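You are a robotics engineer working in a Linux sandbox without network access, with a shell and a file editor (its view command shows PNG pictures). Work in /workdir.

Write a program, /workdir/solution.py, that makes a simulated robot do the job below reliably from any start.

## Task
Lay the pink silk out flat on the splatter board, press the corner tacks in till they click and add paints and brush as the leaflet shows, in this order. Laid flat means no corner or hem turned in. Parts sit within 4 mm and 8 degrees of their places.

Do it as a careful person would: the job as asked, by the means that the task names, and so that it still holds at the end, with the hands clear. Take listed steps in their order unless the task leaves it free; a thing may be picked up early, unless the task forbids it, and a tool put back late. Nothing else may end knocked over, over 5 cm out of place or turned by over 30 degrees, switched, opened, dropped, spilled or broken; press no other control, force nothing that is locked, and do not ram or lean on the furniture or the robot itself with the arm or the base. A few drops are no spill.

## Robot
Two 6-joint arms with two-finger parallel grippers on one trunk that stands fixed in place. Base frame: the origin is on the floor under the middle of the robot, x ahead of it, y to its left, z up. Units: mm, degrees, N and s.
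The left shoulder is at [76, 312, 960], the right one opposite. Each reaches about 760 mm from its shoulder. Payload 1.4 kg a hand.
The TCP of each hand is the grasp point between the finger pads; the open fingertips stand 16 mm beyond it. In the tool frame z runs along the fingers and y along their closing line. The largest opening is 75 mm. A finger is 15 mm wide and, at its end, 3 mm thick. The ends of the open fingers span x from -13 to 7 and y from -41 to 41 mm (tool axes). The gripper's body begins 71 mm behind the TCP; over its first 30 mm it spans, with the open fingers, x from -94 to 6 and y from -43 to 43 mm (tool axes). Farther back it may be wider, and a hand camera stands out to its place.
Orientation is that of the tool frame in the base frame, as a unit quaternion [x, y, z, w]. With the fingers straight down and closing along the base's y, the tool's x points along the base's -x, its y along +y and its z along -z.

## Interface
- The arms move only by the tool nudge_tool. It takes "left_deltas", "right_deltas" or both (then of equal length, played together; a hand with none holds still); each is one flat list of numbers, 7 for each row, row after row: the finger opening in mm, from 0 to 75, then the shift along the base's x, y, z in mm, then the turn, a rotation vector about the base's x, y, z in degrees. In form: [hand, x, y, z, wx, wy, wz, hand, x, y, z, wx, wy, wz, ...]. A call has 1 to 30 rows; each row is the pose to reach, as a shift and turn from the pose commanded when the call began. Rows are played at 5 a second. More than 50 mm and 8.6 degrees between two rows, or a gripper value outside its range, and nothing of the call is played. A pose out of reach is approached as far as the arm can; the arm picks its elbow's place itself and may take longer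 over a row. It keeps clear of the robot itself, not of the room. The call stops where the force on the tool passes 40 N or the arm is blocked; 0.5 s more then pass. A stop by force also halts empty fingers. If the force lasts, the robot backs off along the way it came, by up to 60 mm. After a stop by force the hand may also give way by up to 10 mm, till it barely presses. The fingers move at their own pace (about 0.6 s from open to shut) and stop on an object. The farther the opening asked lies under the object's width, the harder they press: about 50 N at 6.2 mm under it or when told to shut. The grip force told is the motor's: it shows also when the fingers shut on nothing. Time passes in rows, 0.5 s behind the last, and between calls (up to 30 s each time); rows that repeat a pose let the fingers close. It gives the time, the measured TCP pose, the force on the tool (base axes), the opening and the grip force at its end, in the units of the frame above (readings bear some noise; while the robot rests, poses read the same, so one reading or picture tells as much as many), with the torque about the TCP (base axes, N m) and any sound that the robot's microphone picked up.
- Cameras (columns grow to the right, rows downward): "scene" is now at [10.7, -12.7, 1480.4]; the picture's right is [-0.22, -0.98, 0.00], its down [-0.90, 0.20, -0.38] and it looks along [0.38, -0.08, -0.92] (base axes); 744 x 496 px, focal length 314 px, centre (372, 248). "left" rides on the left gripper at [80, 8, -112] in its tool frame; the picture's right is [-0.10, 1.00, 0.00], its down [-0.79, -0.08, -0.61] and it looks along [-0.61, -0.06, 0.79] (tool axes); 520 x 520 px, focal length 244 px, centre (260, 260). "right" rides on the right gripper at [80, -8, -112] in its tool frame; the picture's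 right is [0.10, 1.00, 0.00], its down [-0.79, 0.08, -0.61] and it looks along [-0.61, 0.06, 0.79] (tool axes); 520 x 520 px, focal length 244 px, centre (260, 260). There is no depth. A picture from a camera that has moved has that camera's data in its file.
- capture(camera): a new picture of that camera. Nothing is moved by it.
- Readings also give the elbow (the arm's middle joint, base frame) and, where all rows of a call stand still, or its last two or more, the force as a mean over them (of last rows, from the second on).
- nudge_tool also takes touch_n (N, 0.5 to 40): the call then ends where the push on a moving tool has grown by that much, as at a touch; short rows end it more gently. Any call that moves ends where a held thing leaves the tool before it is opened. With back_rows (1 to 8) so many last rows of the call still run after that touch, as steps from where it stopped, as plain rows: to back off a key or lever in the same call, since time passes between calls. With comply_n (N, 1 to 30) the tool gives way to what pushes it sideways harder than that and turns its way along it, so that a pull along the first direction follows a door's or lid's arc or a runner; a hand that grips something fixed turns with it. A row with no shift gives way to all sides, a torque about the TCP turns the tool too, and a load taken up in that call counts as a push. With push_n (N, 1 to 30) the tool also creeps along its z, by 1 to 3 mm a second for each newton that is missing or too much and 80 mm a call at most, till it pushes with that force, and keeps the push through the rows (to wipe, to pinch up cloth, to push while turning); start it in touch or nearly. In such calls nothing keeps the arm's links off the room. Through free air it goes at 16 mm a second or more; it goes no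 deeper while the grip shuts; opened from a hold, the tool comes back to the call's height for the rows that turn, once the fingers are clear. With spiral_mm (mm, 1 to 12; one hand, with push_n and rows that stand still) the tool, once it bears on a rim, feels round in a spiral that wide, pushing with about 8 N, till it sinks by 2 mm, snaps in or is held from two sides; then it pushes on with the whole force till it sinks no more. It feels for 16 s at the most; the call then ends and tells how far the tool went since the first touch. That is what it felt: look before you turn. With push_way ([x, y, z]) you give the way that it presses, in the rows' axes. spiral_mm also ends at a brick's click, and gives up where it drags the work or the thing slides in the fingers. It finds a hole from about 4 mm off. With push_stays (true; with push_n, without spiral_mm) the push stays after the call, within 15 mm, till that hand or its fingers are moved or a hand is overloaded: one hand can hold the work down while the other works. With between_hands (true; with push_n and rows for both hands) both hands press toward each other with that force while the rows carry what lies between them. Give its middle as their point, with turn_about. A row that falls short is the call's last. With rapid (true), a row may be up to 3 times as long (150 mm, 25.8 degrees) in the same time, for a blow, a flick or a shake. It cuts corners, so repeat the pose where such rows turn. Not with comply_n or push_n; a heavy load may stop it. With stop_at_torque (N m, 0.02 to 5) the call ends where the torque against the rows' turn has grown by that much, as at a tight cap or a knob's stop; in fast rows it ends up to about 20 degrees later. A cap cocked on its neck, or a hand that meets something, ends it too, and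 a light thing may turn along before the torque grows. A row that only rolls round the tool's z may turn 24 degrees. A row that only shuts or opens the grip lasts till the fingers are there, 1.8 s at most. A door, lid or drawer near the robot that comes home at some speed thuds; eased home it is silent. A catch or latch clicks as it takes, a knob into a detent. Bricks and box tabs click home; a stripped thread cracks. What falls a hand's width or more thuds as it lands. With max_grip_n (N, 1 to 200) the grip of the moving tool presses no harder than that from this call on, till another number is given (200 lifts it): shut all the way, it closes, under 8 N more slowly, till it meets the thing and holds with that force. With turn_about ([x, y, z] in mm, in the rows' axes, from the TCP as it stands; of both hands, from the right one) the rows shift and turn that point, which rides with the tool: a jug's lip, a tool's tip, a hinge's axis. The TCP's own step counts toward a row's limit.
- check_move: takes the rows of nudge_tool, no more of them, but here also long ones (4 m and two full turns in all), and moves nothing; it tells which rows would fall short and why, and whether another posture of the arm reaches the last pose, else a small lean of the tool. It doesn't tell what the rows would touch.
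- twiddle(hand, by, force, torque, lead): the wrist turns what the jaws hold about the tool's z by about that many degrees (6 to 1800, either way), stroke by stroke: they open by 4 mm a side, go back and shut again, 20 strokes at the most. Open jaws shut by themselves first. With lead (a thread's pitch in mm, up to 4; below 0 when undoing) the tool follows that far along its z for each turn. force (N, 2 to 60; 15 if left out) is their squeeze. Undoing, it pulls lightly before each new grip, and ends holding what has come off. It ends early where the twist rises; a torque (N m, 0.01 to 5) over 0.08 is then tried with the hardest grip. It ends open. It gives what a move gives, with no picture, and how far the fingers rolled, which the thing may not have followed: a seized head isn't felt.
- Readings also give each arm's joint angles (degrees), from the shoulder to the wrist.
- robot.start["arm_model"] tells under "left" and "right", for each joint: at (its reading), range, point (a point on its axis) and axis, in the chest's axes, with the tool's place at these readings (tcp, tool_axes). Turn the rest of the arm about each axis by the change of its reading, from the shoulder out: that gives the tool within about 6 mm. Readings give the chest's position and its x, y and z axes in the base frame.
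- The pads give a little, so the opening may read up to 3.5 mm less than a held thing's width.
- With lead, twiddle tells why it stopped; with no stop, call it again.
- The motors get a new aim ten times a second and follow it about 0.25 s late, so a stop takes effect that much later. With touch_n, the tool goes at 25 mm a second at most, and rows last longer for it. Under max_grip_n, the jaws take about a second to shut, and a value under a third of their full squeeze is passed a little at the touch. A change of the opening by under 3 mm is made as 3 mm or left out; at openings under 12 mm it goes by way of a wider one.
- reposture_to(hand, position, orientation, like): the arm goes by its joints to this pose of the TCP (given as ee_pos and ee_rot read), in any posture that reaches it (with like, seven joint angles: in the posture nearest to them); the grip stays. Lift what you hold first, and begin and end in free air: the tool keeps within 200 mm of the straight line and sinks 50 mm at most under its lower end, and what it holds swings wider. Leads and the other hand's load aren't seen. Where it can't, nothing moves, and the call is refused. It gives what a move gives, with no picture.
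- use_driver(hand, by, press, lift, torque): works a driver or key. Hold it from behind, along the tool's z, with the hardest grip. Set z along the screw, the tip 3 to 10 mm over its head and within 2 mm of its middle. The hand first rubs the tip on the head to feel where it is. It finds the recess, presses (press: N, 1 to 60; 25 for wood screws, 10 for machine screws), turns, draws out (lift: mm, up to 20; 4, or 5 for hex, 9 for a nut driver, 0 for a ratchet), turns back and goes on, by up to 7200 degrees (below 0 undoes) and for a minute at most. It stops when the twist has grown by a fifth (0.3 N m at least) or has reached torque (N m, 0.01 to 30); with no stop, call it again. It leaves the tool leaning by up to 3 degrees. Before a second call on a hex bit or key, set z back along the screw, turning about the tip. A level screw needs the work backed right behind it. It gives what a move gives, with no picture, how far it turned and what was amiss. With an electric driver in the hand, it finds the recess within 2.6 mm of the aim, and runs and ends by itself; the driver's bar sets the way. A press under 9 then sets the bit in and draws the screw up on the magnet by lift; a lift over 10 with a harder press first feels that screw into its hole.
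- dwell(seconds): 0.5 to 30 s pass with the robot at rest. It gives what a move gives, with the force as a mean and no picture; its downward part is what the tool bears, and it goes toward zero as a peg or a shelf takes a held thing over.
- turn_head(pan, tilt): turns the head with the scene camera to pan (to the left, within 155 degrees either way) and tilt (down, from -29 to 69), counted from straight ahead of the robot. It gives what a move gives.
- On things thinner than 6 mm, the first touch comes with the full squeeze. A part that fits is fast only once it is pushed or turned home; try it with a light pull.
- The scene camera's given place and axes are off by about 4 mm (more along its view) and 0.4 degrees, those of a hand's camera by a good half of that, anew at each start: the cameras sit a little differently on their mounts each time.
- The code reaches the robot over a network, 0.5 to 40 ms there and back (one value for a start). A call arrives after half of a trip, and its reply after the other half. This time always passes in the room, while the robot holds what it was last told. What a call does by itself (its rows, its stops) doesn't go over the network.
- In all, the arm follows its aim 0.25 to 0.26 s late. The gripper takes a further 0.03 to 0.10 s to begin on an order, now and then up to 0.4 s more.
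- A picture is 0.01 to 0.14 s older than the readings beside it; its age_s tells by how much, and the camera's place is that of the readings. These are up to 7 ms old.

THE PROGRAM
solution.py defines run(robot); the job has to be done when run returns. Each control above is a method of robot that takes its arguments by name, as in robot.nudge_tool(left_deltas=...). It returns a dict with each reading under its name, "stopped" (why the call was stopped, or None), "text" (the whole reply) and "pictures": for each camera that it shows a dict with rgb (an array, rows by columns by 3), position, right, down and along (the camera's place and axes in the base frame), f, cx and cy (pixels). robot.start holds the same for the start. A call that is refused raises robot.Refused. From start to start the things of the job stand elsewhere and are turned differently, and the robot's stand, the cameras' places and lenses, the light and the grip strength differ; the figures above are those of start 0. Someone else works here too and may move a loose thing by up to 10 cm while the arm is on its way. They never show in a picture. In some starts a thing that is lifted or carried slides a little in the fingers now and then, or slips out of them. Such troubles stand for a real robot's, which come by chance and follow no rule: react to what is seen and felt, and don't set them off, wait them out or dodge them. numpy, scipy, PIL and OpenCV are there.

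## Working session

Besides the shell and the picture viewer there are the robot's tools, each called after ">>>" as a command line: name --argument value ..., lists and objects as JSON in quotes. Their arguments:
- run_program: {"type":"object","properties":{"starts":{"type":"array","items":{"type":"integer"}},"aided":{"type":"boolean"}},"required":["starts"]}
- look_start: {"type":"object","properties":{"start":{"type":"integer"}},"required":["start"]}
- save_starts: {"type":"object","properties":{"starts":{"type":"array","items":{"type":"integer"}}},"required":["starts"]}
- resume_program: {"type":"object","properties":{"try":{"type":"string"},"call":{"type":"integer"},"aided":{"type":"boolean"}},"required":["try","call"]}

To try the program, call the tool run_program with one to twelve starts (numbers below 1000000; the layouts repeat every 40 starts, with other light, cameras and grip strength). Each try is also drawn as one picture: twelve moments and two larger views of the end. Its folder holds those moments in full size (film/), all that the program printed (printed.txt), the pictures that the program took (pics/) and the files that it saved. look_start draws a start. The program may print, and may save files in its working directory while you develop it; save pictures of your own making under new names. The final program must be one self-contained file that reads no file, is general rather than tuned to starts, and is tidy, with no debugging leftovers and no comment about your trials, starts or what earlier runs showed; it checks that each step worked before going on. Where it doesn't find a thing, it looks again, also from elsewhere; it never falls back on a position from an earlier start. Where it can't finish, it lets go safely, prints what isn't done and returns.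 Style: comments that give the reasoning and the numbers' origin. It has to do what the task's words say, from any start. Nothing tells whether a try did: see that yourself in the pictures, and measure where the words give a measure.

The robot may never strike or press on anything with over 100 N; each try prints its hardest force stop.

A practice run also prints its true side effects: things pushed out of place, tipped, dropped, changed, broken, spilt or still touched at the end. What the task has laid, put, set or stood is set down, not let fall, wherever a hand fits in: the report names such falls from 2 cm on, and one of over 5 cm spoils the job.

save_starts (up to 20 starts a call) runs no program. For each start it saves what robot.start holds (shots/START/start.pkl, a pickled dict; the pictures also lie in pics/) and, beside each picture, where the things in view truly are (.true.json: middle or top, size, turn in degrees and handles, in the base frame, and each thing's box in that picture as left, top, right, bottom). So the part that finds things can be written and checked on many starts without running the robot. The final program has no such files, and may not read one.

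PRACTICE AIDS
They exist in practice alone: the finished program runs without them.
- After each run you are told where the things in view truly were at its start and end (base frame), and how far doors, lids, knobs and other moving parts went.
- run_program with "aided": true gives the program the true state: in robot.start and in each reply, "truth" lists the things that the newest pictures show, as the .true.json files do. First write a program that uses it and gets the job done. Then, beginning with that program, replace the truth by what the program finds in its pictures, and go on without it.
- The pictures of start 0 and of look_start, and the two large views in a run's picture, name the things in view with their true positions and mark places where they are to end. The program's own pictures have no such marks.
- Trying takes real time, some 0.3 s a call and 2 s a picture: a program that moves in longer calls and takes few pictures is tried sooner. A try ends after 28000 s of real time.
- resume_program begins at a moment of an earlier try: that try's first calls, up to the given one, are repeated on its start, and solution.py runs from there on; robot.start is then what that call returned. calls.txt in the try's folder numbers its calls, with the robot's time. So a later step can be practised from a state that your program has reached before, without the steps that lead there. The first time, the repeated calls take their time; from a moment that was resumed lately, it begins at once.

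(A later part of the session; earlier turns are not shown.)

```bash
cd /workdir && cat dev/src/40_arm.py
```

```text
# ---------------------------------------------------------------- the arms

# The hand cameras' nominal mounts (place and rotation vector in the tool frame).
CAMERA_MOUNT = {"left": (vec(80, 8, -112), vec(-28.46, -31.36, 91.77)),
                "right": (vec(80, -8, -112), vec(-30.58, -27.73, 81.12))}
FINGERTIP, WIDE_OPEN, LINK_RADIUS = 16.0, 75.0, 48.0

# The motors' readings are off by joint zeros, sag under weight, play in the
# gears and the seat of the arm and of the hand. These are fitted to pictures
# of the board; below are their usual values and how far they stray.
ZERO, SAG, PLAY, SEAT, SEAT_TURN, HAND, HAND_TURN = (
    slice(0, 6), slice(6, 12), slice(12, 18), slice(18, 21), slice(21, 24), slice(24, 27), slice(27, 30))
ERROR_USUAL = np.r_[np.zeros(6), 0, 0.8, 0.7, 0.3, -0.3, 0, -0.14, -0.07, -0.08, -0.04, -0.05, -0.05,
                    np.zeros(3), 0, -0.8, 0, np.zeros(6)]
ERROR_SPREAD = np.r_[0.7, 1, 1.5, 3, 1, 2, 0.01, 0.5, 0.5, 0.3, 0.3, 0.01, [0.04] * 6,
                     17, 8, 10, 0.4, 0.5, 0.01, [0.7] * 3, [0.25] * 3]
# What that model leaves unexplained at any one pose: 0.5 mm and 0.1 degrees, with some to spare.
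POSE_NOISE = np.diag([0.7] * 3 + [0.12] * 3) ** 2
# A joint comes to rest this far short of its command (degrees), by friction.
FRICTION = vec(0.22, 0.6, 0.55, 0.35, 0.3, 0.4)
# N m for each degree that a joint's command leads its reading, measured by pressing on the board.
STIFFNESS = vec(1.4, 1.4, 1.4, 0.22, 0.22, 0.22)
# The robot keeps its hands out of this box round its own plate (base frame, probed with check_move).
GUARDED = Solid((0, 0, 828), (180, 444, 42))


def hand_hulls(opening):
    """Corner points (tool frame) of the hand's convex parts: two fingers, slide and wrist."""
    hulls = []
    for side in (-1, 1):
        y = opening / 2
        hulls.append(np.vstack([grid((-4, 7), (side * y, side * (y + 3.5)), [FINGERTIP]),
                                grid((-42, 7), (side * y, side * (y + 13)), [-30]),
                                grid((-88, 7), (side * y, side * (y + 26)), (-66, -82))]))
    return hulls + [grid((-94, 7), (-50, 50), (-68, -104)), grid((-80, -10), (-36, 36), (-100, -200))]


def hand_balls(opening):
    """The hand as balls, rows of centre (tool frame) and radius: fingers, slide, motor, camera strut, camera."""
    balls = []
    for z in (14.3, 9, 3, -5, -15, -28, -42, -58):
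        back, thick = (np.interp(z, (-66, -30, FINGERTIP), sizes) for sizes in ((-88, -42, -9), (20, 12, 3.5)))
        for x in np.linspace(back + thick / 2, 7 - thick / 2, 3 if z > -20 else 4):
            balls += [(x, side * (opening + thick) / 2, z, 0.55 * thick) for side in (-1, 1)]
    return np.vstack([balls, grid((-78, -44, -10), (-30, 0, 30), [-87], [22]), (-44, 0, -125, 38),
                      (15, 0, -134, 14), (48, 0, -127, 14), (86, -8, -120, 19), (86, 8, -120, 19)])


def away(R):
    """The way in which open fingers leave a part without brushing it.

    That is as near to straight up as may be, but fingers that point at the robot back out from under its plate.
    """
    wish, across = UP + np.maximum(-R[..., :1, 2], 0) * (1.2, 0, 0), R[..., :, 1]
    return unit(wish - across * (across * wish).sum(-1, keepdims=True))


def find_fingertip(view, near):
    """The pixel of a dark fingertip's very end, which points up in the picture; None on a dark ground."""
    u, v = np.round(near).astype(int)
    patch = cv2.resize(view.rgb[v - 16:v + 24, u - 22:u + 22].mean(2).astype(np.float32), None, fx=4, fy=4)
    dark, light = np.percentile(patch, (4, 60))
    pieces = blobs(patch < (dark + light) / 2, 400)
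    if light - dark < 50 or len(pieces) != 1 or pieces[0][0].any():
        return None
    points = pixels_of(pieces[0])
    top = points[:, 1].min()
    end = points[points[:, 1] < top + 20, 0]
    return vec(u - 22.375 + end.mean() / 4, v - 16.5 + top / 4) if np.ptp(end) < 50 else None


class Link:
    """The robot, with its newest readings."""

    def __init__(self, robot):
        self.robot = robot
        self.reply = robot.start
        self.clicks = 0

    def call(self, name, **arguments):
        try:
            self.reply = getattr(self.robot, name)(**arguments)
        except self.robot.Refused as refusal:
            raise Trouble(f"{name} was refused: {refusal}") from refusal
        self.clicks += any(sound in self.reply["text"].partition("heard")[2] for sound in ("snap", "click"))
        return self.reply

    def picture(self, camera):
        return self.robot.capture(camera=camera)["pictures"][camera]

    def play(self, paths):
        """Run paths {arm: joint rows} of equal length together. True if nothing cut them short."""
        commands = np.array([arm.commands(path) for arm, path in paths.items()])
        # nudge_tool takes rows of up to 50 mm and 8.6 degrees; longer ones are split.
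        p, R = forward(commands)
        turned = norm(rotvec((R[:, 1:] @ inverse(R[:, :-1])).reshape(-1, 3, 3))).reshape(len(paths), -1)
        splits = np.maximum(norm(np.diff(p, axis=1)) / 48, turned / 8.2).max(0).astype(int) + 1
        rows = np.concatenate([np.linspace(commands[:, k], commands[:, k + 1], count + 1)[1:]
                               for k, count in enumerate(splits)])
        for batch in np.array_split(rows, (len(rows) + 29) // 30):
            orders = {arm.name + "_deltas": arm.deltas(batch[:, k]) for k, arm in enumerate(paths)}
            reply = self.call("nudge_tool", **orders)
            whole = not reply["stopped"] and "out of reach" not in reply["text"]
            for arm, command in zip(paths, batch[-1]):
                arm.command, arm.pushed = command, arm.push
                arm.take_note(whole)
            if not whole:
                return False
        return True


class Arm:
    """One arm, steered by where its hand truly is in the board's frame."""

    def __init__(self, link, name):
        self.link, self.name, self.side = link, name, 1 if name == "left" else -1
        self.base, self.axes = ARM_BASE[name], np.eye(3)
        self.errors, self.covariance = ERROR_USUAL.copy(), np.diag(ERROR_SPREAD ** 2)
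        self.sightings, self.calibrated = [], False
        self.mounts, self.mount_known = [], False
        self.mount, self.mount_axes = CAMERA_MOUNT[name][0], turn(CAMERA_MOUNT[name][1])
        self.opening = WIDE_OPEN
        self.q = self.read_joints()
        self.command = self.q.copy()
        self.way = np.zeros(6)      # which way each joint was last driven, -1 to 1
        self.slack = np.zeros(6)    # on which side of its play each joint rests
        self.droop = np.zeros(6)    # command minus reading that is not friction
        self.friction = FRICTION.copy()
        self.local = np.zeros(3)    # what the last picture added to the model, good near there
        self.push = np.zeros(3)     # the force that the hand is to put on its work by the end of the next move
        self.pushed = np.zeros(3)
        self.touching = False
        self.held = None            # the part in the fingers, in the tool frame
        self.gain = None

    def read_joints(self):
        """The joint readings, whose rounding is made good by the finer reading of the TCP's place."""
        reply = self.link.reply
        swing, shoulder, _, elbow, pitch, yaw, roll = reply[self.name + "_joint angles"]
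        q = vec(-self.side * swing, shoulder, elbow, pitch, self.side * (yaw - 90), self.side * roll)
        miss = reply[self.name + "_ee_pos"] - ARM_BASE[self.name] - forward(q)[0]
        return q + np.degrees(np.linalg.pinv(levers(q).T) @ miss / 1000)

    @property
    def width(self):
        return self.link.reply[self.name + "_gripper_width"]

    @property
    def force(self):
        return self.axes @ self.link.reply[self.name + "_ft_force"]

    def model(self, q, slack, e):
        p, R = forward(q + e[..., ZERO] + e[..., SAG] * gravity_load(q) + e[..., PLAY] * slack)
        seat = self.axes @ turn(e[..., SEAT_TURN])
        return (self.base + e[..., SEAT] + apply(seat, p + apply(R, e[..., HAND])),
                seat @ R @ turn(e[..., HAND_TURN]))

    def pose(self, q=None):
        """True TCP pose, now or at other joint readings."""
        p, R = self.model(self.q if q is None else q, self.slack, self.errors)
        return p + self.local, R

    def balls(self, q, opening):
        """Centres (n, balls, 3) and radii of balls that cover hand and arm at n joint readings."""
        p, R = self.pose(q)
        hand, (a, b, c) = hand_balls(opening), link_angles(q)
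        outward = heading(q[:, 0]) @ self.axes.T
        chain = [p - R @ WRIST_TO_TCP]
        for lean, length, count in ((c, WRIST_LINK, 1), (b, FOREARM, 4), (a, UPPER_ARM / 4, 1)):
            for _ in range(count):
                chain.append(chain[-1] - length / count * (sin(lean)[:, None] * outward + cos(lean)[:, None] * UP))
        return (np.concatenate([p[:, None] + hand[:, :3] @ inverse(R), np.stack(chain, 1)], 1),
                np.r_[hand[:, 3], [LINK_RADIUS] * len(chain)])

    def guard_gap(self, q, opening):
        """At n joint readings: mm left till the robot stops the hand. It trusts its motors and ignores the camera."""
        (p, R), hand = forward(q), hand_balls(opening)[:-4]
        return (GUARDED.distance(ARM_BASE[self.name] + p[:, None] + hand[:, :3] @ inverse(R)) - hand[:, 3]).min(1)

    def joints(self, p, R):
        """Joint readings at which the TCP truly has these poses."""
        e = self.errors
        unseat = inverse(self.axes @ turn(e[SEAT_TURN]))
        R = unseat @ R @ inverse(turn(e[HAND_TURN]))
        q = backward(apply(unseat, p - self.local - self.base - e[SEAT]) - R @ e[HAND], R) - e[ZERO]
        q = q - e[SAG] * gravity_load(q - e[SAG] * gravity_load(q)) - e[PLAY] * self.slack
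        # A joint that turns back has to cross its play first.
        return q - e[PLAY] * (np.clip(self.slack + (q - self.q) / 0.1, -1, 1) - self.slack)

    # ---- seeing

    def camera(self, q, slack, e):
        p, R = self.model(q, slack, e)
        return p + R @ self.mount, R @ self.mount_axes

    def camera_slopes(self, q, slack):
        """Camera poses at n readings, and their change with each error of the model (n, 6, errors)."""
        nudged = self.errors + np.vstack([0 * self.errors, np.eye(len(self.errors)) * 0.01])
        p, R = self.camera(q[:, None], slack[:, None], nudged)
        turned = rotvec((R[:, 1:] @ inverse(R[:, :1])).reshape(-1, 3, 3)).reshape(len(q), -1, 3)
        return p[:, 0], R[:, 0], inverse(np.concatenate([p[:, 1:] - p[:, :1], turned], -1)) * 100

    def refit(self):
        """Fit the arm's errors to all sightings of the board so far."""
        q, slack, seen_p, seen_R, A, b = (np.array(column) for column in zip(*self.sightings))
        prior = np.diag(ERROR_SPREAD ** -2.0)
        for sweep in range(3):
            p, R, slopes = self.camera_slopes(q, slack)
            miss = b - apply(A, np.hstack([p - seen_p, rotvec(R @ inverse(seen_R))]))
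            # After the first sweep, a sighting that disagrees with the rest loses its say.
            weight = 1 / np.sqrt(1 + (norm(miss) / 5) ** 2 * (sweep > 0))
            J = (A @ slopes * weight[:, None, None]).reshape(-1, len(prior))
            self.covariance = np.linalg.inv(J.T @ J + prior)
            pull = J.T @ (miss * weight[:, None]).ravel() - prior @ (self.errors - ERROR_USUAL)
            self.errors = self.errors + self.covariance @ pull

    def fit_mount(self, picture):
        """Find the camera's seat on the hand from where it sees the open fingertips."""
        view = View(picture, CAMERA_MOUNT[self.name][0], self.mount_axes)
        ends = grid([6.3], (-self.width / 2 - 1.8, self.width / 2 + 1.8), [FINGERTIP])
        found = [find_fingertip(view, uv) for uv in view.project(ends)]
        if all(uv is not None for uv in found):
            across = [np.eye(3) - np.outer(d, d) for d in view.rays(np.array(found))]
            mount = np.linalg.solve(sum(across), sum(M @ end for M, end in zip(across, ends)))
            # Something dark behind a finger lengthens it, so two pictures have to agree on a likely place.
            if norm(mount - self.mount) < 16 and any(norm(mount - other) < 1 for other in self.mounts):
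                self.mount, self.mount_known = mount, True
            self.mounts.append(mount)

    def look(self, covers):
        """A picture with its true pose. The board, where it shows, corrects the arm's model."""
        picture = self.link.picture(self.name)
        if self.width > 70 and not self.mount_known:
            self.fit_mount(picture)
        (p,), (R,), (slopes,) = self.camera_slopes(self.q[None], self.slack[None])
        view = View(picture, p, R)
        tcp, axes = self.model(self.q, self.slack, self.errors)
        for hull in hand_hulls(self.width):
            view.hide(tcp + hull @ axes.T, 2 if self.mount_known else 8)
        bare = view.free.copy()
        for hull in covers:
            view.hide(hull, 2)
        # A hand that bears on something is bent by it; such a picture says little about the free arm.
        noise = POSE_NOISE * (9 if self.touching else 1)
        if self.calibrated:
            fit = track_board(view, slopes @ self.covariance @ slopes.T + noise)
        else:
            # The first pictures are each fitted for themselves, so that one bad fit can be outvoted.
            fit = seek_board(view, slopes * ERROR_SPREAD ** 2 @ slopes.T + noise)
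        if fit is None:
            view.p, view.R = p + self.local, R
        else:
            A, b, _ = fit
            soften = np.linalg.inv(np.linalg.cholesky(np.eye(6) + A @ noise @ A.T))
            self.sightings.append((self.q, self.slack, view.p, view.R, soften @ A, soften @ b))
            self.refit()
            seen = view.p - view.R @ self.mount_axes.T @ self.mount
            self.local = seen - self.model(self.q, self.slack, self.errors)[0]
        view.balance(self.gain)
        view.free, self.gain = bare, view.gain
        return view

    # ---- moving

    def commands(self, path):
        """The present command and one for each row. Each joint is led by its friction and its share of the push.

        A command that simply lay deeper would also push sideways, as the arm is much stiffer along itself.
        """
        last, rows = self.q, [self.command]
        for q, push in zip(path, np.linspace(self.pushed, self.push, len(path) + 1)[1:]):
            self.way, last = np.clip(self.way + (q - last) / 0.05, -1, 1), q
            rows.append(q + self.droop + self.friction * self.way + levers(q) @ push / STIFFNESS)
        return rows

    def deltas(self, commands):
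        """Joint commands as the rows that nudge_tool and check_move take."""
        p, R = forward(np.vstack([self.command, commands]))
        turns = rotvec(R @ R[0].T)
        # The robot blends the rows' rotation vectors, so these must not flip over at 180 degrees.
        for k in range(1, len(turns)):
            turns[k] = min(turns[k], turns[k] - 360 * unit(turns[k]), key=lambda w: norm(w - turns[k - 1]))
        return np.c_[[self.opening] * len(commands), p[1:] - p[0], turns[1:]].ravel().tolist()

    def take_note(self, as_ordered):
        """After a move, learn from how far each joint trails its command."""
        q = self.read_joints()
        moved, self.q = q - self.q, q
        far = abs(moved) > 1
        self.slack = np.where(far, self.way, np.clip(self.slack + moved / 0.12, -1, 1))
        self.local = self.local * np.exp(-abs(moved).max() / 25)
        if not as_ordered:
            # A call that is cut short leaves the command about where the arm is.
            self.command, self.push, self.pushed = q + self.droop, np.zeros(3), np.zeros(3)
        elif not self.touching:
            trail = self.command - q - self.droop
            driven = (abs(self.way) > 0.9) & (abs(moved) > 0.1)
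            surprise = np.where(driven, trail - self.friction * self.way,
                                trail - np.clip(trail, -self.friction, self.friction))
            # Weight explains up to a degree. Beyond that the command itself was not where it was thought to be.
            usual = surprise / max(abs(surprise).max(), 1)
            self.command = self.command - (surprise - usual)
            self.droop = self.droop + 0.8 * usual
            self.friction = np.clip(self.friction + 0.1 * usual * self.way * driven, FRICTION / 2, FRICTION * 2)

    def line(self, p, R=None, step=30.0, rows=0):
        """Joint rows along a straight line to a pose: so many, or else `step` mm apart."""
        p0, R0 = self.pose()
        w = np.zeros(3) if R is None else rotvec(R @ R0.T)
        count = rows or int(max(norm(p - p0) / step, norm(w) / min(6.0, step / 2))) + 1
        t = np.arange(1, count + 1)[:, None] / count
        return self.joints(p0 + t * (p - p0), turn(t * w) @ R0)

    def allowed(self, p, R):
        """Whether the robot's own guard lets the hand come down to this pose."""
        above, goal = self.joints(np.array([p + 50 * away(R), p]), R)
        rows = self.deltas(np.vstack([np.linspace(self.command, above, 9)[1:], goal]))
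        text = self.link.robot.check_move(**{self.name + "_deltas": rows})["text"]
        return "9" not in text.split("(")[0]  # the rows that fall short are listed before the reason

    def follow(self, path):
        if joint_room(path).min() < min(0.0, joint_room(self.q)) - 3:
            raise Trouble(f"out of the {self.name} arm's reach")
        return self.link.play({self: path})

    def move(self, p, R=None, step=30.0):
        if not self.follow(self.line(p, R, step)):
            raise Trouble(f"the {self.name} arm was stopped")

    def settle(self, p, R, within=0.7):
        """Creep up on a pose until the readings say that it is reached."""
        for _ in range(4):
            if norm(self.pose()[0] - p) < within:
                break
            self.move(p, R)

    def grip(self, opening, most=200):
        """Work the fingers, with at most so many newtons, while the arm keeps its command."""
        self.opening, row = opening, [float(opening)] + [0.0] * 6
        if self.link.call("nudge_tool", max_grip_n=most, **{self.name + "_deltas": row})["stopped"]:
            self.take_note(False)
        self.q = self.read_joints()
```

```bash
cd /workdir && cat dev/src/55_robot.py dev/src/80_job.py && cat dev/stub_full.py && cat dev/final.sh dev/build.sh
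```

```text
# --------------------------------------------------------------- the robot

# Views of the board with the joints well spread, to fit an arm's errors: aim, distance, yaw, lean, roll.
CALIBRATION = (((-20, 60), 290, 0, 5, 0), ((0, 120), 260, 25, 20, -40), ((-40, 0), 240, -30, 15, 50),
               ((20, 60), 250, 0, 40, 0), ((-60, 100), 240, -60, 25, 20), ((-60, -40), 240, 60, 25, -20))


class Robot:
    """Both arms and the head, looking and moving about the room."""

    def __init__(self, robot):
        self.link = Link(robot)
        self.left, self.right = self.arms = [Arm(self.link, name) for name in HANDS]
        self.head = self.head_gain = self.room = None

    def find_board(self):
        for arm in self.arms:
            arm.follow(joint_line(arm.q, PARKED[arm.name]))
        for pan, tilt in ((0, 58), (-20, 52), (20, 52)):
            self.link.call("turn_head", pan=pan, tilt=tilt)
            view = View(self.link.picture("scene"))
            p, R = view.p, view.R
            origin, axes = search_board(view)
            view.p, view.R = axes.T @ (p - origin), axes.T @ R
            if track_board(view, np.diag([40, 40, 30, 0.3, 0.3, 4.0]) ** 2):
                break
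        else:
            raise Trouble("the splatter board is not to be seen")
        self.head = (view.p, view.R)
        axes = rot("z", rotvec(view.R @ R.T)[2])
        for arm in self.arms:
            arm.base, arm.axes = view.p + axes @ (arm.base - p), axes
        self.room = Room(self.arms)
        self.room.chart([self.overview()])

    def calibrate(self, arm):
        for aim, distance, yaw, lean, roll in CALIBRATION:
            self.look_at(arm, vec(*aim, 0), distance, arm.side * yaw, lean, arm.side * roll)
        if len(arm.sightings) < 3:
            raise Trouble(f"the {arm.name} hand's camera does not find the board")
        arm.calibrated = True

    def overview(self):
        view = View(self.link.picture("scene"), *self.head)
        self.room.mask(view)
        view.balance(self.head_gain)
        self.head_gain = view.gain
        return view

    def look(self, arm):
        parts = self.room.loose + self.room.placed + [a.held.moved(*a.pose()) for a in self.arms if a.held]
        view = arm.look([self.room.holder.corners()] + [part.solid().corners() for part in parts])
        self.room.mask(view, arm)
        return view

    def look_at(self, arm, aim, distance, *posture):
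        """A list with the view, or an empty one if the hand can't get there."""
        arm.opening = WIDE_OPEN
        for q in self.room.viewpoints(arm, aim, distance, *posture)[:60:20]:
            with suppress(Trouble):
                self.travel(arm, q)
                return [self.look(arm)]
        return []

    def travel(self, arm, q, ignore=None):
        for _ in range(2):
            if arm.follow(self.room.route(arm, q, ignore)):
                return
        raise Trouble(f"the {arm.name} arm was stopped on its way")

    def press_on(self, arm, spot, R, opening, force):
        """Set the fingertips down on this spot and bear on it with so many newtons."""
        p, arm.opening = spot - R @ TIP, opening
        self.travel(arm, arm.joints(p + HOVER * UP, R))
        self.look(arm)  # tells the arm where exactly it is
        arm.move(p + 8 * UP, R, step=15)
        arm.settle(p + 5 * UP, R, 1.5)
        arm.touching, arm.push = True, -force * UP
        arm.move(p + UP, R, step=1.5)

    def ease(self, arm):
        """Take the push off without moving the part."""
        p, R = arm.pose()
        # The readings sink by 0.15 mm for each newton while the hand stays where it is.
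        rows, arm.push = np.tile(arm.joints(p - 0.15 * arm.push, R), (2 + int(norm(arm.push) / 4), 1)), 0 * UP
        arm.follow(rows)

    def lift(self, arm):
        """Take the hand off what it touches."""
        self.ease(arm)
        arm.move(arm.pose()[0] + 15 * UP, step=6)
        arm.touching = False
        # Drawing back a little as it rises keeps a stretched arm within its reach.
        back = heading(bearing(arm.base - arm.pose()[0])) * (arm.q[2] < 50)
        arm.move(arm.pose()[0] + 35 * UP + 12 * back)

    def withdraw(self):
        """After a mishap: open the empty hands that are down at the work and lift them off it."""
        for arm in self.arms:
            with suppress(Trouble):
                if arm.pose()[0][2] < 100 and not arm.held:
                    self.ease(arm)
                    arm.grip(min(arm.width + GAPE, WIDE_OPEN))
                    self.lift(arm)

    def park(self, arm):
        if abs(arm.q - PARKED[arm.name]).max() > 3:
            self.travel(arm, PARKED[arm.name])


# ------------------------------------------------------------------ the job

def run(robot):
    robot, assembly = Robot(robot), None
    try:
        robot.find_board()
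        for arm in robot.arms:
            robot.calibrate(arm)
            robot.park(arm)
        laying = Laying(robot)
        laying.lay()
        assembly = Assembly(robot)
        log("snap", assembly)
        assembly.assemble(laying)
        print("The splatter board is set up.")
    except Trouble as trouble:
        undone = [goal.name for goal in assembly.missing()] if assembly else ["silk", "tacks", "paints", "brush"]
        print(f"Stopped, as {trouble}. Not done: {', '.join(undone) or 'the last check'}.")
    for arm in robot.arms if robot.room else ():
        with suppress(Trouble):
            robot.park(arm)
import sys,traceback; sys.path.insert(0,'/workdir/dev')
import rec,sol
def run(robot):
    robot=rec.start(robot)
    try: sol.run(robot)
    except Exception: sol.log(traceback.format_exc()[-700:])
#!/bin/bash
cd /workdir/dev; ./build.sh; grep -v '^ *\(log\|show\)(' sol.py > ../solution.py; cd ..; python3 -c "import solution"; grep -n 'log(\|show(' solution.py; wc -l solution.py
#!/bin/bash
cd /workdir/dev; cat src/*.py > sol.py; python3 -c "import sol"
```

```bash
cd /workdir && cat dev/src/50_room.py
```

```text
# ---------------------------------------------------------------- the room

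# Joint angles at which an arm waits: drawn in, high, and swung out of the head camera's way.
PARKED = {"left": vec(55, 0, 100, 75, 0, 0), "right": vec(-55, 0, 100, 75, 0, 0)}
# From this far up a hand comes down on a part; it clears the 40 mm pots, and the camera sees the whole part.
HOVER = 50.0
# The spot of the fingers' ends (tool frame) that touches first.
TIP = vec(4, 0, FINGERTIP)
# The fingers open this much wider than what they take.
GAPE = 19.0
# The leaflet stands 265 mm high on the table.
LEAFLET_TOP = 250.0
# The middle of what the hand leaves free in its camera's picture, in tool axes.
CLEAR_SIGHT = unit(vec(-0.25, 0, 1))
# What setting a part down and taking it again costs, on the scale of Room.costs, where an easy pose has 2.
REGRIP = 6.0
# The joint limits and the balls that stand for the hand have this margin (degrees, mm), to be used as a last resort.
MARGIN = 3.0
# How far each part sinks into its seat before it bears on it. A tack then goes 1 mm more as it clicks.
SEAT_DEPTH = {TACK: 10.5, POT: 10.5, BRUSH: 29.5}


def joint_line(a, b):
    """Rows from a to b in joint space, eased at both ends and short enough for nudge_tool with friction added."""
    p, R = forward(np.linspace(a, b, 21))
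    count = int(20 * max(norm(np.diff(p, axis=0)).max() / 38, norm(rotvec(R[1:] @ inverse(R[:-1]))).max() / 6.3)) + 1
    return a + np.outer(np.r_[np.arange(0.5, count), count] / count, b - a)


def grasps(part):
    """Ways to hold the part, as its poses in the tool frame, each with a cost.

    Leaning forward is cheaper than back, as the part then shows in front of the camera.
    """
    for height, spot, _, leans, cost in part.shape.holds:
        for lean in leans:
            axis = -vec(sin(lean), 0, cos(lean))
            yield part.at(spot - height * axis, axis), cost + abs(lean - 10) / 40 + (lean < 0)


def holding(held, place, spins):
    """Hand poses, spun about the part's axis, that put the held part in this place."""
    R = frame_about(place.axis) @ rot("z", spins) @ frame_about(held.axis).T
    return place.foot - R @ held.foot, R


def nearest_hold(held, place, R):
    """Of those poses, the one that is turned least from R."""
    axis = R @ held.axis
    R = turn(unit(np.cross(axis, place.axis)) * angle_between(axis, place.axis)) @ R
    return place.foot - R @ held.foot, R


class Room:
    """What stands where, and how the arms get about among it."""

    def __init__(self, arms):
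        self.arms = arms
        middle, axes = sum(arm.base for arm in arms) / 2, arms[0].axes
        # The plate that both arms stand on, as the head's and the hands' cameras show it.
        self.plate = Solid(middle + axes @ (-60, 0, -130), (160, 428, 40), axes)
        self.fixtures = [Solid((0, 0, TABLE - 500), (2000, 2000, 500)),
                         Solid((0, (STRIP_END - BOARD_HALF) / 2, -50), (BOARD_HALF, (STRIP_END + BOARD_HALF) / 2, 50))]
        self.holder = Solid(HOLDER - HOLDER_HALF * UP, [HOLDER_HALF] * 3)
        self.block, self.rest, self.loose, self.placed = [], [], [], []
        self.bare = self.to_leaflet = None
        self.tried = []

    def chart(self, views):
        """Find the bare table, the leaflet and the tack block."""
        likeness, seen = WORK_AREA.layers(views, "table")
        on_table = WORK_AREA.points[..., 2] == TABLE
        bare = (blur((likeness * seen).max(0), 1) > 0.5) & on_table
        self.bare = WORK_AREA.depth(bare)
        # Behind the board, whatever hides a patch of table wider than two pots counts as the leaflet.
        hidden = grow(shrink(~bare & (WORK_AREA.points[..., 0] > BOARD_HALF + 15), 13), 14)
        leaflet = np.any(blobs(hidden, 1500) + [~on_table & bare], 0)
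        self.to_leaflet = cv2.distanceTransform(np.uint8(~leaflet), cv2.DIST_L2, 5).clip(0, 200) * WORK_AREA.step
        wood = shrink((WORK_AREA.votes(views, "wood", 18) > 0.4) & on_table, 2)
        for patch in blobs(wood, 400)[:1]:
            corners = WORK_AREA.place(cv2.boxPoints(cv2.minAreaRect(np.float32(pixels_of(grow(patch, 2))))))
            sides = np.diff(corners[:3, :2], axis=0)
            self.block = [Solid((*corners.mean(0)[:2], TABLE), (*norm(sides) / 2, 18), rot("z", bearing(sides[0])))]

    def note_rest(self, brush):
        """A brush that lies well off the table is on its rest, whose notches hold it 33 and 117 mm from its end."""
        if not self.rest and brush.centre[2] > ground(brush.centre) + 10:
            axes = rot("z", bearing(brush.axis))
            self.rest = [Solid((*(brush.foot + along * brush.axis)[:2], TABLE), half, axes)
                         for along, half in ((33, (6, 15, 15)), (117, (6, 15, 15)), (75, (50, 16, 4)))]

    def is_wedged(self, part):
        """Whether a tack sticks in the block's wood. In its holes, 28 mm off the middle each way, it stands loose."""
        return any(abs(abs((part.foot - block.centre) @ block.axes)[:2] - 28).max() > 6
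                   for block in self.block if part.axis[2] > 0.95 and block.distance(vec(*part.foot[:2], TABLE)) < -8)

    def nearer(self, part):
        return min(self.arms, key=lambda arm: norm(arm.base - part.centre))

    def other(self, arm):
        return self.arms[arm is self.arms[0]]

    def mask(self, view, own=None):
        """Tell the view what the robot itself hides, and what else may stand before a part."""
        uv = np.dstack(np.indices(view.free.shape)[::-1])
        hidden = np.any([(self.plate.distance(view.on_level(uv, level)) < 6) & (view.p[2] > level)
                         for level in self.plate.centre[2] + self.plate.half[2] * vec(-1, 0, 1)], 0)
        rays = np.float32(view.rays(uv))
        for arm in self.arms:
            if arm is not own:
                (centres,), radii = arm.balls(arm.q[None], arm.width)
                for offset, radius in zip(np.float32(centres - view.p), radii + 2):
                    hidden |= rays @ offset > np.sqrt(max(offset @ offset - radius ** 2, 0))
        view.free[hidden] = 0
        view.solids = self.fixtures + [self.holder] + self.block

    def clearance(self, arm, q, opening, ignore=None, held=None, alone=False):
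        """At n joint readings: mm left to the table and board, and mm left to everything else.

        With `alone`, the other arm is left out, as it will make way.
        """
        centres, radii = arm.balls(q, opening)
        if held:
            p, R = arm.pose(q)
            along = held.foot + np.outer(np.linspace(0.1, 0.9, 7) * held.shape.length, held.axis)
            centres = np.concatenate([centres, p[:, None] + along @ inverse(R)], 1)
            radii = np.r_[radii, [held.shape.radius] * len(along)]
        below = np.min([(solid.distance(centres) - radii).min(1) for solid in self.fixtures], 0)
        pixels = np.clip(WORK_AREA.pixel(centres), 0, vec(*self.to_leaflet.shape[::-1]) - 1)
        gaps = [np.maximum(sample(self.to_leaflet, pixels), centres[..., 2] - LEAFLET_TOP)]
        middle = centres.mean((0, 1))
        extent = norm(centres - middle).max() + 100
        parts = [part.solid() for part in self.loose + self.placed if part is not ignore]
        gaps += [solid.distance(centres) for solid in [self.plate, self.holder] + self.block + self.rest + parts
                 if solid.distance(middle) < extent]
        other = self.other(arm)
        (others,), sizes = other.balls(other.q[None], other.width)
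        # Every fourth ball of its fingers is enough with 15 mm added.
        gaps += [norm(centres - centre) - size - 15 for k, (centre, size) in enumerate(zip(others, sizes))
                 if not alone and (size > 20 or k % 4 == 0) and norm(centre - middle) < extent]
        return below, np.minimum((np.min(gaps, 0) - radii).min(1), arm.guard_gap(q, opening))

    def route(self, arm, goal, ignore=None):
        """Joint rows to the goal: straight if that is clear, else by the shortest detour that is."""
        def vias(q):
            p, R = arm.pose(q)
            drawn_in = np.r_[q[0], PARKED[arm.name][1:5], q[5]]
            shifted = arm.joints(p + np.array([(0, 0, 50), (0, 0, 120), (70, 0, 40), (-70, 0, 40)]), R[None])
            return [q, *shifted[joint_room(shifted) > 0], *(q + share * (drawn_in - q) for share in (0.25, 0.5, 1))]

        def gap(path):
            return np.min(self.clearance(arm, path, max(arm.width, arm.opening), ignore, arm.held))

        # Moving fast, the hand strays by up to 10 mm; where an end of the way is tighter, that has to do.
        enough, best = min(18.0, gap(np.array([arm.q, goal])) - 2), (-np.inf, None)
        ways = [np.array([arm.q, a, b, goal]) for a in vias(arm.q) for b in vias(goal)]
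        for way in sorted(ways, key=lambda way: norm(np.diff(way, axis=0)).sum()):
            path = np.vstack([joint_line(a, b) for a, b in zip(way, way[1:]) if norm(a - b) > 0] + [goal])
            best = max(best, (gap(path), path), key=lambda entry: entry[0])
            if best[0] >= enough:
                break
        if best[0] < min(enough, 5):
            raise Trouble(f"no clear way for the {arm.name} arm")
        return best[1]

    def costs(self, arm, p, R, opening, ignore=None, alone=True):
        """How awkward each hand pose is, with the way down to it; infinite if it can't be had."""
        q = arm.joints(p + away(R) * vec(0, HOVER / 2, HOVER)[:, None, None], R)
        room = joint_room(q).min(0)
        cost, fits = np.full(len(p), np.inf), room > -MARGIN
        if fits.any():
            q = q[:, fits]
            gaps = np.reshape(self.clearance(arm, q.reshape(-1, 6), opening, ignore, alone=alone), (2, 3, -1)).min(1)
            left = np.vstack([room[fits], gaps]).T
            tight = ((12, 6, 30) / (np.maximum(left, 0) + (2, 2, 1))).sum(1) + 40 * np.maximum(1 - left.min(1), 0)
            twist = (q[0, :, 4] / 60) ** 2 + (q[0, :, 5] / 110) ** 2
            # With the elbow under 35 degrees, a millimetre outward swings it so far that the hand bobs up and down.
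            stretch = (np.maximum(45 - q[..., 2].min(0), 0) / 3) ** 2
            cost[fits] = np.where(left.min(1) > -MARGIN, tight + twist + stretch, np.inf)
        return cost

    def handiest(self, arm, spots, R=None, opening=0, alone=True):
        """Cost and axes of the least awkward way, of these or of all, to have the fingertips at the spots."""
        if R is None:
            R = tool(*grid(np.arange(-90, 91, 30) + bearing(spots[0] - arm.base), np.arange(5, 60, 9)).T)
        cost = sum(self.costs(arm, spot + 8 * UP - R @ TIP, R, opening, alone=alone) for spot in spots)
        # The more the fingers lean, the more they skid as they press.
        cost = cost + (angle_between(R[:, :, 2], -UP) / 20) ** 2
        return cost.min(), R[cost.argmin()]

    def best_pose(self, arm, held, place, ignore=None, ask=False):
        """The least awkward hand pose that has the held part in this place: cost, position, axes.

        With `ask` the hand is about to go there.
        """
        p, R = holding(held, place, np.arange(0, 360, 5 if ask else 10))
        cost = self.costs(arm, p, R, held.girth + GAPE, ignore)
        # The robot's guard is known only to within 5 mm, so it has the last word.
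        while ask and cost.min() < np.inf and not arm.allowed(p[cost.argmin()], R[cost.argmin()]):
            cost[cost.argmin()] = np.inf
        return cost.min(), p[cost.argmin()], R[cost.argmin()]

    def stopovers(self, part, arm):
        """Places where this arm could set the part down on its way, to change hands or grip."""
        spots = WORK_AREA.points[::4, ::4].reshape(-1, 3)
        # With its fingers straight down, a hand reaches the table from about 200 to 490 mm off its arm's base.
        spots = spots[abs(norm((spots - arm.base)[:, :2]) - 345) < 145]

        def roomiest(axis, count):
            place = part.resting(0 * UP, axis, TABLE)
            along = np.linspace(-0.5, 0.5, 9)
            points = spots[:, None] + np.outer(along * part.shape.length, axis)
            free = np.min([sample(self.bare, WORK_AREA.pixel(points))] +
                          [other.solid().distance(points + 20 * UP) for other in self.loose], 0) - part.shape.radius
            # Its middle needs room for the fingers, its ends only for themselves.
            free = np.where(free.min(1) > 5, (free + 60 * abs(along)).min(1), 0)
            for _ in range(count):
                if free.max() > 12:
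                    spot = spots[free.argmax()]
                    free[norm(spots - spot) < 70] = 0
                    yield place.at(place.foot + (*spot[:2], 0), axis)

        if part.shape is POT:
            return list(roomiest(UP, 8))
        if part.shape is BRUSH:
            return [place for way in range(0, 360, 30) for place in roomiest(heading(way), 2)]
        # A tack stands safely in an empty hole or leans on the table. One that has fallen over may
        # only get as far up as 55 degrees, from where it tips back onto its pin.
        holes = [part.at(hole - SEAT_DEPTH[TACK] * UP) for hole in HOLES.values()
                 if all(norm(hole - other.centre) > 45 for other in self.loose + self.placed)]
        tilt = TACK_TILTS[0] if part.axis[2] > 0.5 else 55
        return holes + [place for way in range(0, 360, 60)
                        for place in roomiest(sin(tilt) * heading(way) + cos(tilt) * UP, 3)]

    def plan(self, part, goal):
        """The least awkward way to get the part to the goal: its cost, and arm, grasp and end of its first leg."""
        def failures(arm, held):
            """What has been tried on this part in vain costs more each time, so that the next go is another."""
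            return sum(2 + 6 * (angle_between(held.axis, grasp.axis) < 17) for hand, grasp, centre in self.tried
                       if hand is arm and norm(centre - part.centre) < 25)

        arms, holds, handy = zip(*[(arm, held, (cost + failures(arm, held)) / 2)
                                   for arm in self.arms for held, cost in grasps(part)])

        def rate(place, so_far, lift=0.0):
            place = place.at(place.foot + lift * UP, place.axis)
            return np.array([cost + self.best_pose(arm, held, place, part)[0] if cost < np.inf else cost
                             for arm, held, cost in zip(arms, holds, so_far)])

        take, put = rate(part, handy), rate(goal, handy)
        if self.is_wedged(part):
            # The nearer hand is better kept free to hold the block down.
            take += [3 * REGRIP * (arm is self.nearer(part)) for arm in arms]
        options = [(take + put, goal)]
        for hand in self.arms if (take + put).min() > 3 * REGRIP else []:
            own = np.where([arm is hand for arm in arms], take, np.inf)
            for stop in self.stopovers(part, hand) if own.min() < np.inf else []:
                # Leaning fingers meet the table just before the thin brush does, which is near enough to let it go.
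                first = rate(stop, own, 2.5 * (part.shape is BRUSH))
                if first.min() < np.inf:
                    # Where the goal is still out of reach from there, a further stopover may lead on.
                    options.append((first + REGRIP + min(rate(stop, put).min(), 200), stop))
        costs, place = min(options, key=lambda option: option[0].min())
        return costs.min(), arms[costs.argmin()], holds[costs.argmin()], place

    def viewpoints(self, arm, aim, distance, yaw=0, lean=10, roll=0):
        """Joint angles from which the hand's camera sees the aim; first those about as far off and turned as wished."""
        toward = bearing(aim - arm.base)
        choices = grid(np.arange(-90, 91, 15) + toward, np.arange(-34, 76, 8), np.arange(-60, 61, 30) + roll,
                       (0, 80, 160))
        R, farther = tool(*choices.T[:3]), choices[:, 3]
        sight = apply(R, CLEAR_SIGHT)
        q = arm.joints(aim - R @ arm.mount - (distance + farther)[:, None] * sight, R)
        cost = norm(rotvec(R @ tool(toward + yaw, lean, roll).T)) + 100 / (abs(joint_room(q)) + 1) + farther / 6
        # A line of sight that grazes the robot's plate loses the near side of the table behind it.
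        passing = self.plate.distance(aim - vec(110, 130, 150)[:, None, None] * sight).min(0)
        cost += 1.5 * np.maximum(70 - passing, 0)
        q = q[np.argsort(cost)]
        q = q[joint_room(q) > 2][:600]
        # Looking needs no tight spots.
        return q[np.min(self.clearance(arm, q, WIDE_OPEN), 0) > 35] if len(q) else q
```

```bash
cd /workdir && grep -n '\.force' solution.py; grep -n 'def levers' -A14 dev/src/10_geometry.py; cat dev/ed.py; ls runs | tail -30
```

```text
178:def levers(q):
179-    """The torque (N m) that each joint needs for one newton at the TCP along x, y and z."""
180-    p = forward(q + np.vstack([np.zeros(6), np.eye(6) * 0.01]))[0]
181-    return (p[1:] - p[0]) / np.radians(0.01) / 1000
182-
183-
184-def joint_room(q):
185-    """Degrees left to the nearest joint limit."""
186-    return np.minimum(q - JOINT_LOW, JOINT_HIGH - q).min(-1)
187-
188-
189-def gravity_load(q):
190-    """Rough share of the arm's weight that bends each joint: its lever, scaled to about 1."""
191-    a, b, c = link_angles(q)
192-    hand = (WRIST_LINK + 60 * cos(q[..., 4])) * sin(c)
"""tiny edit helpers: F('40').sub(a,b).between(a,b,new).save()"""
import glob
class F:
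    def __init__(s,k):s.p=glob.glob(f'/workdir/dev/src/{k}*.py')[0];s.s=open(s.p).read()
    def sub(s,a,b):
        assert a in s.s,('missing',a[:60]);s.s=s.s.replace(a,b);return s.save()
    def between(s,a,b,new):
        i=s.s.index(a);j=s.s.index(b,i) if b else len(s.s);s.s=s.s[:i]+new+s.s[j:];return s.save()
    def save(s):open(s.p,'w').write(s.s);return s
041_start78
041_start79
041_start90
042_start78
043_start404
043_start405
043_start408
043_start414
043_start417
043_start419
043_start422
043_start423
043_start428
043_start429
043_start430
043_start433
044_start404
044_start408
044_start414
044_start422
044_start487
044_start492
044_start515
044_start518
045_start115
045_start155
045_start195
045_start35
045_start515
045_start75
```

```bash
cd /workdir && cat dev/calls.py; cat dev/rec.py; cat dev/o
```

```text
"""calls.py run a b [hand] [thing]: compact list of calls"""
import sys,rec,numpy as np
run,a,b=sys.argv[1],int(sys.argv[2]),int(sys.argv[3]);hand=sys.argv[4] if len(sys.argv)>4 else 'left';thing=sys.argv[5] if len(sys.argv)>5 else 'tack'
B=rec.LAY[int(run.split('start')[-1])%40][0]
import pickle
f=open(f'/workdir/runs/{run}/replies.pkl','rb')
while 1:
    try:n,name,kw,r=pickle.load(f)
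    except Exception:break
    if a<=n<=b and hand+'_ee_pos' in r:
        p=np.array(r[hand+'_ee_pos'])-B
        T=[t for t in r.get('truth',[]) if t['name'].endswith(thing)]
        t=min(T,key=lambda t:np.linalg.norm(t['centre']-B-p)) if T else None
        d=kw.get(hand+'_deltas')
        print(n,name[:5],f"{r['t']:.1f}",len(d)//7 if d else '',np.array(d[-7:]) if d else '',p,np.array(r[hand+'_ft_force']),r[hand+'_gripper_width'],t and (t['centre']-B,t['tilt']),'STOP' if r['stopped'] else '')
"""Recorder for practice runs: wraps the robot, logs to out.txt, pickles views."""
import sys,pickle,time,traceback,numpy as np
np.set_printoptions(precision=1,suppress=True,linewidth=200)
import sol
class Rec:
    def __init__(s,robot):
        s._r=robot;s.start=robot.start;s.Refused=robot.Refused;s.n=0;s.truth=robot.start.get('truth');s.f=open('replies.pkl','wb');s.t=0
        pickle.dump((0,'start',{},robot.start),s.f)
    def __getattr__(s,name):
        def f(**kw):
            s.n+=1
            r=getattr(s._r,name)(**kw);s.truth=r.get('truth',s.truth);s.t=r.get('t',s.t)
            pickle.dump((s.n,name,kw,r),s.f);s.f.flush()
            if name!='check_move':
                odd=[l for l in r['text'].split('\n') if not l.startswith(('stops so far','t:','left_','right_','chest','head','taken','left joints','right joints'))]
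                if odd or r['stopped']: print(f'  [{s.n}]',r['stopped'],'|'.join(odd)[:260])
            return r
        return f
def tsilk():
    s=[t for t in R.truth or [] if t['name']=='pink silk']
    return f"T{(np.array(s[0]['own_corners'])-R.B).round().astype(int).tolist()} {s[0]['lies_open']} top{s[0]['top_z']-760:.0f}".replace(', ',' ') if s else ''
def fmt(x):
    if isinstance(x,sol.Assembly):snap(x);return ''
    if isinstance(x,sol.Silk):
        m=x.miss
        if m<15:return f"lack {x.lacks[:2]} short {x.shortfalls.ravel()} miss {m:.1f} "+tsilk()
        return f'lack {x.lacks[:2].round()} '+tsilk()
    if isinstance(x,sol.Part):
        s=f'<{x.name} {x.centre} tilt {sol.angle_between(x.axis,sol.UP):.0f}@{sol.bearing(x.axis):.0f} q{x.quality:.2f}'
        T=[t for t in R.truth or [] if x.name.split()[-1]==t['name'].split()[-1] and (x.shape is not sol.POT or x.colour in t['name'])]
        if T:
            t=min(T,key=lambda t:sol.norm(t['centre']-R.B-x.centre));s+=f" err {x.centre-(t['centre']-R.B)} t{t['tilt']}"
        return s+'>'
    return round(float(x),2) if isinstance(x,(float,np.floating)) else x
def start(robot):
    global R
    sys.stdout=open('out.txt','w',buffering=1);R=Rec(robot)
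    import os
    R.k=int(os.getcwd().split('start')[-1].split('_')[0]);R.B=LAY[R.k%40][0]
    sol.log=lambda *a:print(f'[{R.n} {R.t:.0f}s]',*[fmt(x) for x in a])
    init=sol.Robot.__init__
    def ini(s,r):init(s,r);R.rob=s
    sol.Robot.__init__=ini
    def show(t,*arms):
        for a in arms:R.capture(camera=a.name)
        R.capture(camera='scene');sol.log(t,tsilk(),*[a.force for a in arms])
    sol.show=show
    ov=sol.Robot.overview
    def o(s):
        v=ov(s);v.n=R.n;pickle.dump(dict(n=R.n,cam='scene',p=v.p,R=v.R,free=np.packbits(v.free>0),gain=v.gain,truth=R.truth),vf);vf.flush();return v
    sol.Robot.overview=o
    vf=open('views.pkl','wb');look=sol.Arm.look
    def lk(s,*a,**k):
        n=len(s.sightings);v=look(s,*a,**k);v.n=R.n
        pickle.dump(dict(n=R.n,cam=s.name,p=v.p,R=v.R,free=np.packbits(v.free>0),tcp=s.pose(),width=s.width,board=len(s.sightings)>n,local=s.local,gain=v.gain,held=s.held and (s.held.foot,s.held.axis),truth=R.truth),vf);vf.flush();return v
    sol.Arm.look=lk
    return R
sol.Shape.__reduce__=lambda s:{id(sol.TACK):'TACK',id(sol.POT):'POT',id(sol.BRUSH):'BRUSH'}[id(s)]
sol.Link.__getstate__=lambda s:dict(s.__dict__,robot=None)
def snap(o):
    pickle.dump(o,open(f'snap{R.n}.pkl','wb'))
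def restore(run,n,robot=None):
    o=pickle.load(open(f'/workdir/runs/{run}/snap{n}.pkl','rb'))
    if robot:o.robot.link.robot=robot;robot.n=n
    return o
def load(f):
    f=open(f,'rb');o=[]
    while 1:
        try:o.append(pickle.load(f))
        except Exception: return o
def views(d):
    rep={r[0]:r[3] for r in load(d+'/replies.pkl')};o={}
    for x in load(d+'/views.pkl'):
        v=sol.View(rep[x['n']]['pictures'][x['cam']],x['p'],x['R']);v.free=np.unpackbits(x['free'])[:v.free.size].reshape(v.free.shape).astype('f4');v.x=x;v.gain=x.get('gain',v.gain);v.n=x['n'];v.solids=solids(int(d.split('start')[-1].split('_')[0]));o[x['n']]=v
    return o
def old():
    o={}
    for k,(rgb,f,c,p,R,free,b) in pickle.load(open('/workdir/dev/old_views.pkl','rb')).items():
        v=sol.View(dict(rgb=rgb,f=f,cx=c[0],cy=c[1]),p,R);v.free=np.unpackbits(free)[:v.free.size].reshape(v.free.shape).astype('f4');v.board=b;o[k]=v
    return o
LAY=pickle.load(open('/workdir/dev/layouts.pkl','rb'))
def zoom(v,c,mm=35,px=380):
    """virtual camera looking at c, up is up; returns View"""
    import cv2
    z=sol.unit(c-v.p);x=sol.unit(np.cross(z,sol.UP));d=sol.norm(c-v.p)
    w=sol.View(dict(rgb=np.zeros((px,px,3),'u1'),f=px/2/mm*d,cx=px/2,cy=px/2),v.p,np.column_stack([x,np.cross(z,x),z]))
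    uv=v.project(w.p+100*w.rays(sol.grid(range(px),range(px))[:,::-1])).reshape(px,px,2).astype('f4')
    w.rgb=cv2.remap(v.rgb,uv[...,0],uv[...,1],cv2.INTER_CUBIC);return w
def sheet(name,ims,cols):
    import cv2
    h=max(i.shape[0] for i in ims);w=max(i.shape[1] for i in ims);m=np.zeros(((len(ims)+cols-1)//cols*h,min(cols,len(ims))*w,3),'u1')
    for k,i in enumerate(ims):m[k//cols*h:k//cols*h+i.shape[0],k%cols*w:k%cols*w+i.shape[1]]=i
    cv2.imwrite(f'/workdir/v/{name}.png',m[...,::-1])
def scenes(ks=range(40)):
    SV=pickle.load(open('/workdir/dev/scene_poses.pkl','rb'))
    for k in ks:
        v=sol.View(pickle.load(open(f'/workdir/shots/{k}/start.pkl','rb'))['pictures']['scene'],*SV[k][:2]);v.balance(None);v.solids=solids(k);yield k,v
def draw(v,part,mm=35,px=200,text=''):
    import cv2
    w=zoom(v,part.centre,mm,px)
    for u in w.project(part.contour(v)[0]):cv2.circle(w.rgb,tuple(np.round(u).astype(int)),0 if px<250 else 1,(255,0,255),-1)
    cv2.putText(w.rgb,text,(3,12),0,.4,(255,0,0));return w.rgb

def solids(k):
    B,T=LAY[k%40];t=[t for t in T if 'block' in t['name']][0];S=sol.Solid
    return [S((0,0,-520),(2000,2000,500)),S((0,42.6,-50),(154.8,197.4,50)),S((119,198,15),[15]*3),S(t['centre']-B,(55,55,9),sol.rot('z',t['yaw']))]
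#!/bin/bash
# dev/o run-glob [width] [tail] : print logs compactly
for f in /workdir/runs/$1/out.txt; do echo "== $(basename $(dirname $f))"; grep -v '^ *File "/workdir/sol\|^ *[~^]\+$\|^Traceback' $f | sed -E 's/array\(//g; s/np.float64\(//g; s/([0-9]\.[0-9][0-9])[0-9]+/\1/g; s/ +/ /g; s/\[ /[/g; s/File "[^"]*", //' | tail -${3:-1000} | cut -c1-${2:-260}; done
```

```bash
cd /workdir && grep -l 'out of reach' runs/04[0-5]*/out.txt runs/03[6-9]*/out.txt 2>/dev/null; grep -B3 -A6 'out of reach' runs/044_start515/out.txt | cut -c1-330 | head -40; grep -n 'pressed' runs/04[0-4]*/out.txt | grep False | cut -c1-200
```

```text
runs/041_start90/out.txt
runs/044_start404/out.txt
runs/044_start414/out.txt
runs/044_start515/out.txt
[352 535s] held <tack [-128.4  -98.7   65.4] tilt 1@80 q0.91 err [-0.4  0.3  0.4] t1> 15.5 2
[355 537s] held <tack [-131.5  -91.9   30.4] tilt 1@-59 q0.95 err [-0.5 -0.9  0.4] t1> 15.5 2
[361 543s] down [ 0.   0.2 -0.4] [ 0.2 -2.3  5.1] <tack [-131.   -94.8    8.6] tilt 0@-30 q0.00 err [-0.   0.2 -0.4] t1>
  [364] None left hand out of reach, approached as far as the arm can: row 1 (row 1: the arm would meet the robot's body; short by 7.0 mm and 1.0 degrees)
[364 546s] pressed 15 [-0.8  1.6 11.8] False <tack [-131.5  -94.1    6.1] tilt 0@-87 q0.00 err [-0.5  0.9 -2.9] t1>
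  [365] None left hand out of reach, approached as far as the arm can: row 1 (row 1: the arm would meet the robot's body; short by 4.0 mm and 1.0 degrees)
  [366] stopped in row 1 (left hand): the force on the tool passed its limit at 40 N (the readings are from after the stop); the commanded pose is now the measured one heard: snap|stopped in row 1 (left hand): the force on the tool passed its limit at 40 N (the readings are from after the stop); the commanded pose is now the mea
[370 550s] seated <tack [-131.3  -95.     7.7] tilt 1@-163 q0.99 err [-0.3  0.  -0.3] t0>
[375 570s] examined 2 <tack [-91.7 468.3  -0.6] tilt 1@-43 q0.84 err [ 0.3 -0.7  0.4] t0> [ 0.1 -0.6 -0.7]
[375 570s] plan 3.09 left 10.0 [131.  95.   9.] [0. 0. 1.]
[378 573s] before pick <tack [-91.7 468.3  -0.6] tilt 1@-43 q0.00 err [54.3 40.3  3.4] t35> [0. 0. 0.]
[378 573s] TROUBLE the tack is no longer where it was
runs/044_start408/out.txt:67:[330 464s] pressed 36 [0.9 0.9 6.8] False <tack [-137.7   94.1   17.4] tilt 4@-15 q0.00 err [-2.7 -0.9 -1.6] t3>
runs/044_start515/out.txt:62:[364 546s] pressed 15 [-0.8  1.6 11.8] False <tack [-131.5  -94.1    6.1] tilt 0@-87 q0.00 err [-0.5  0.9 -2.9] t1>
```

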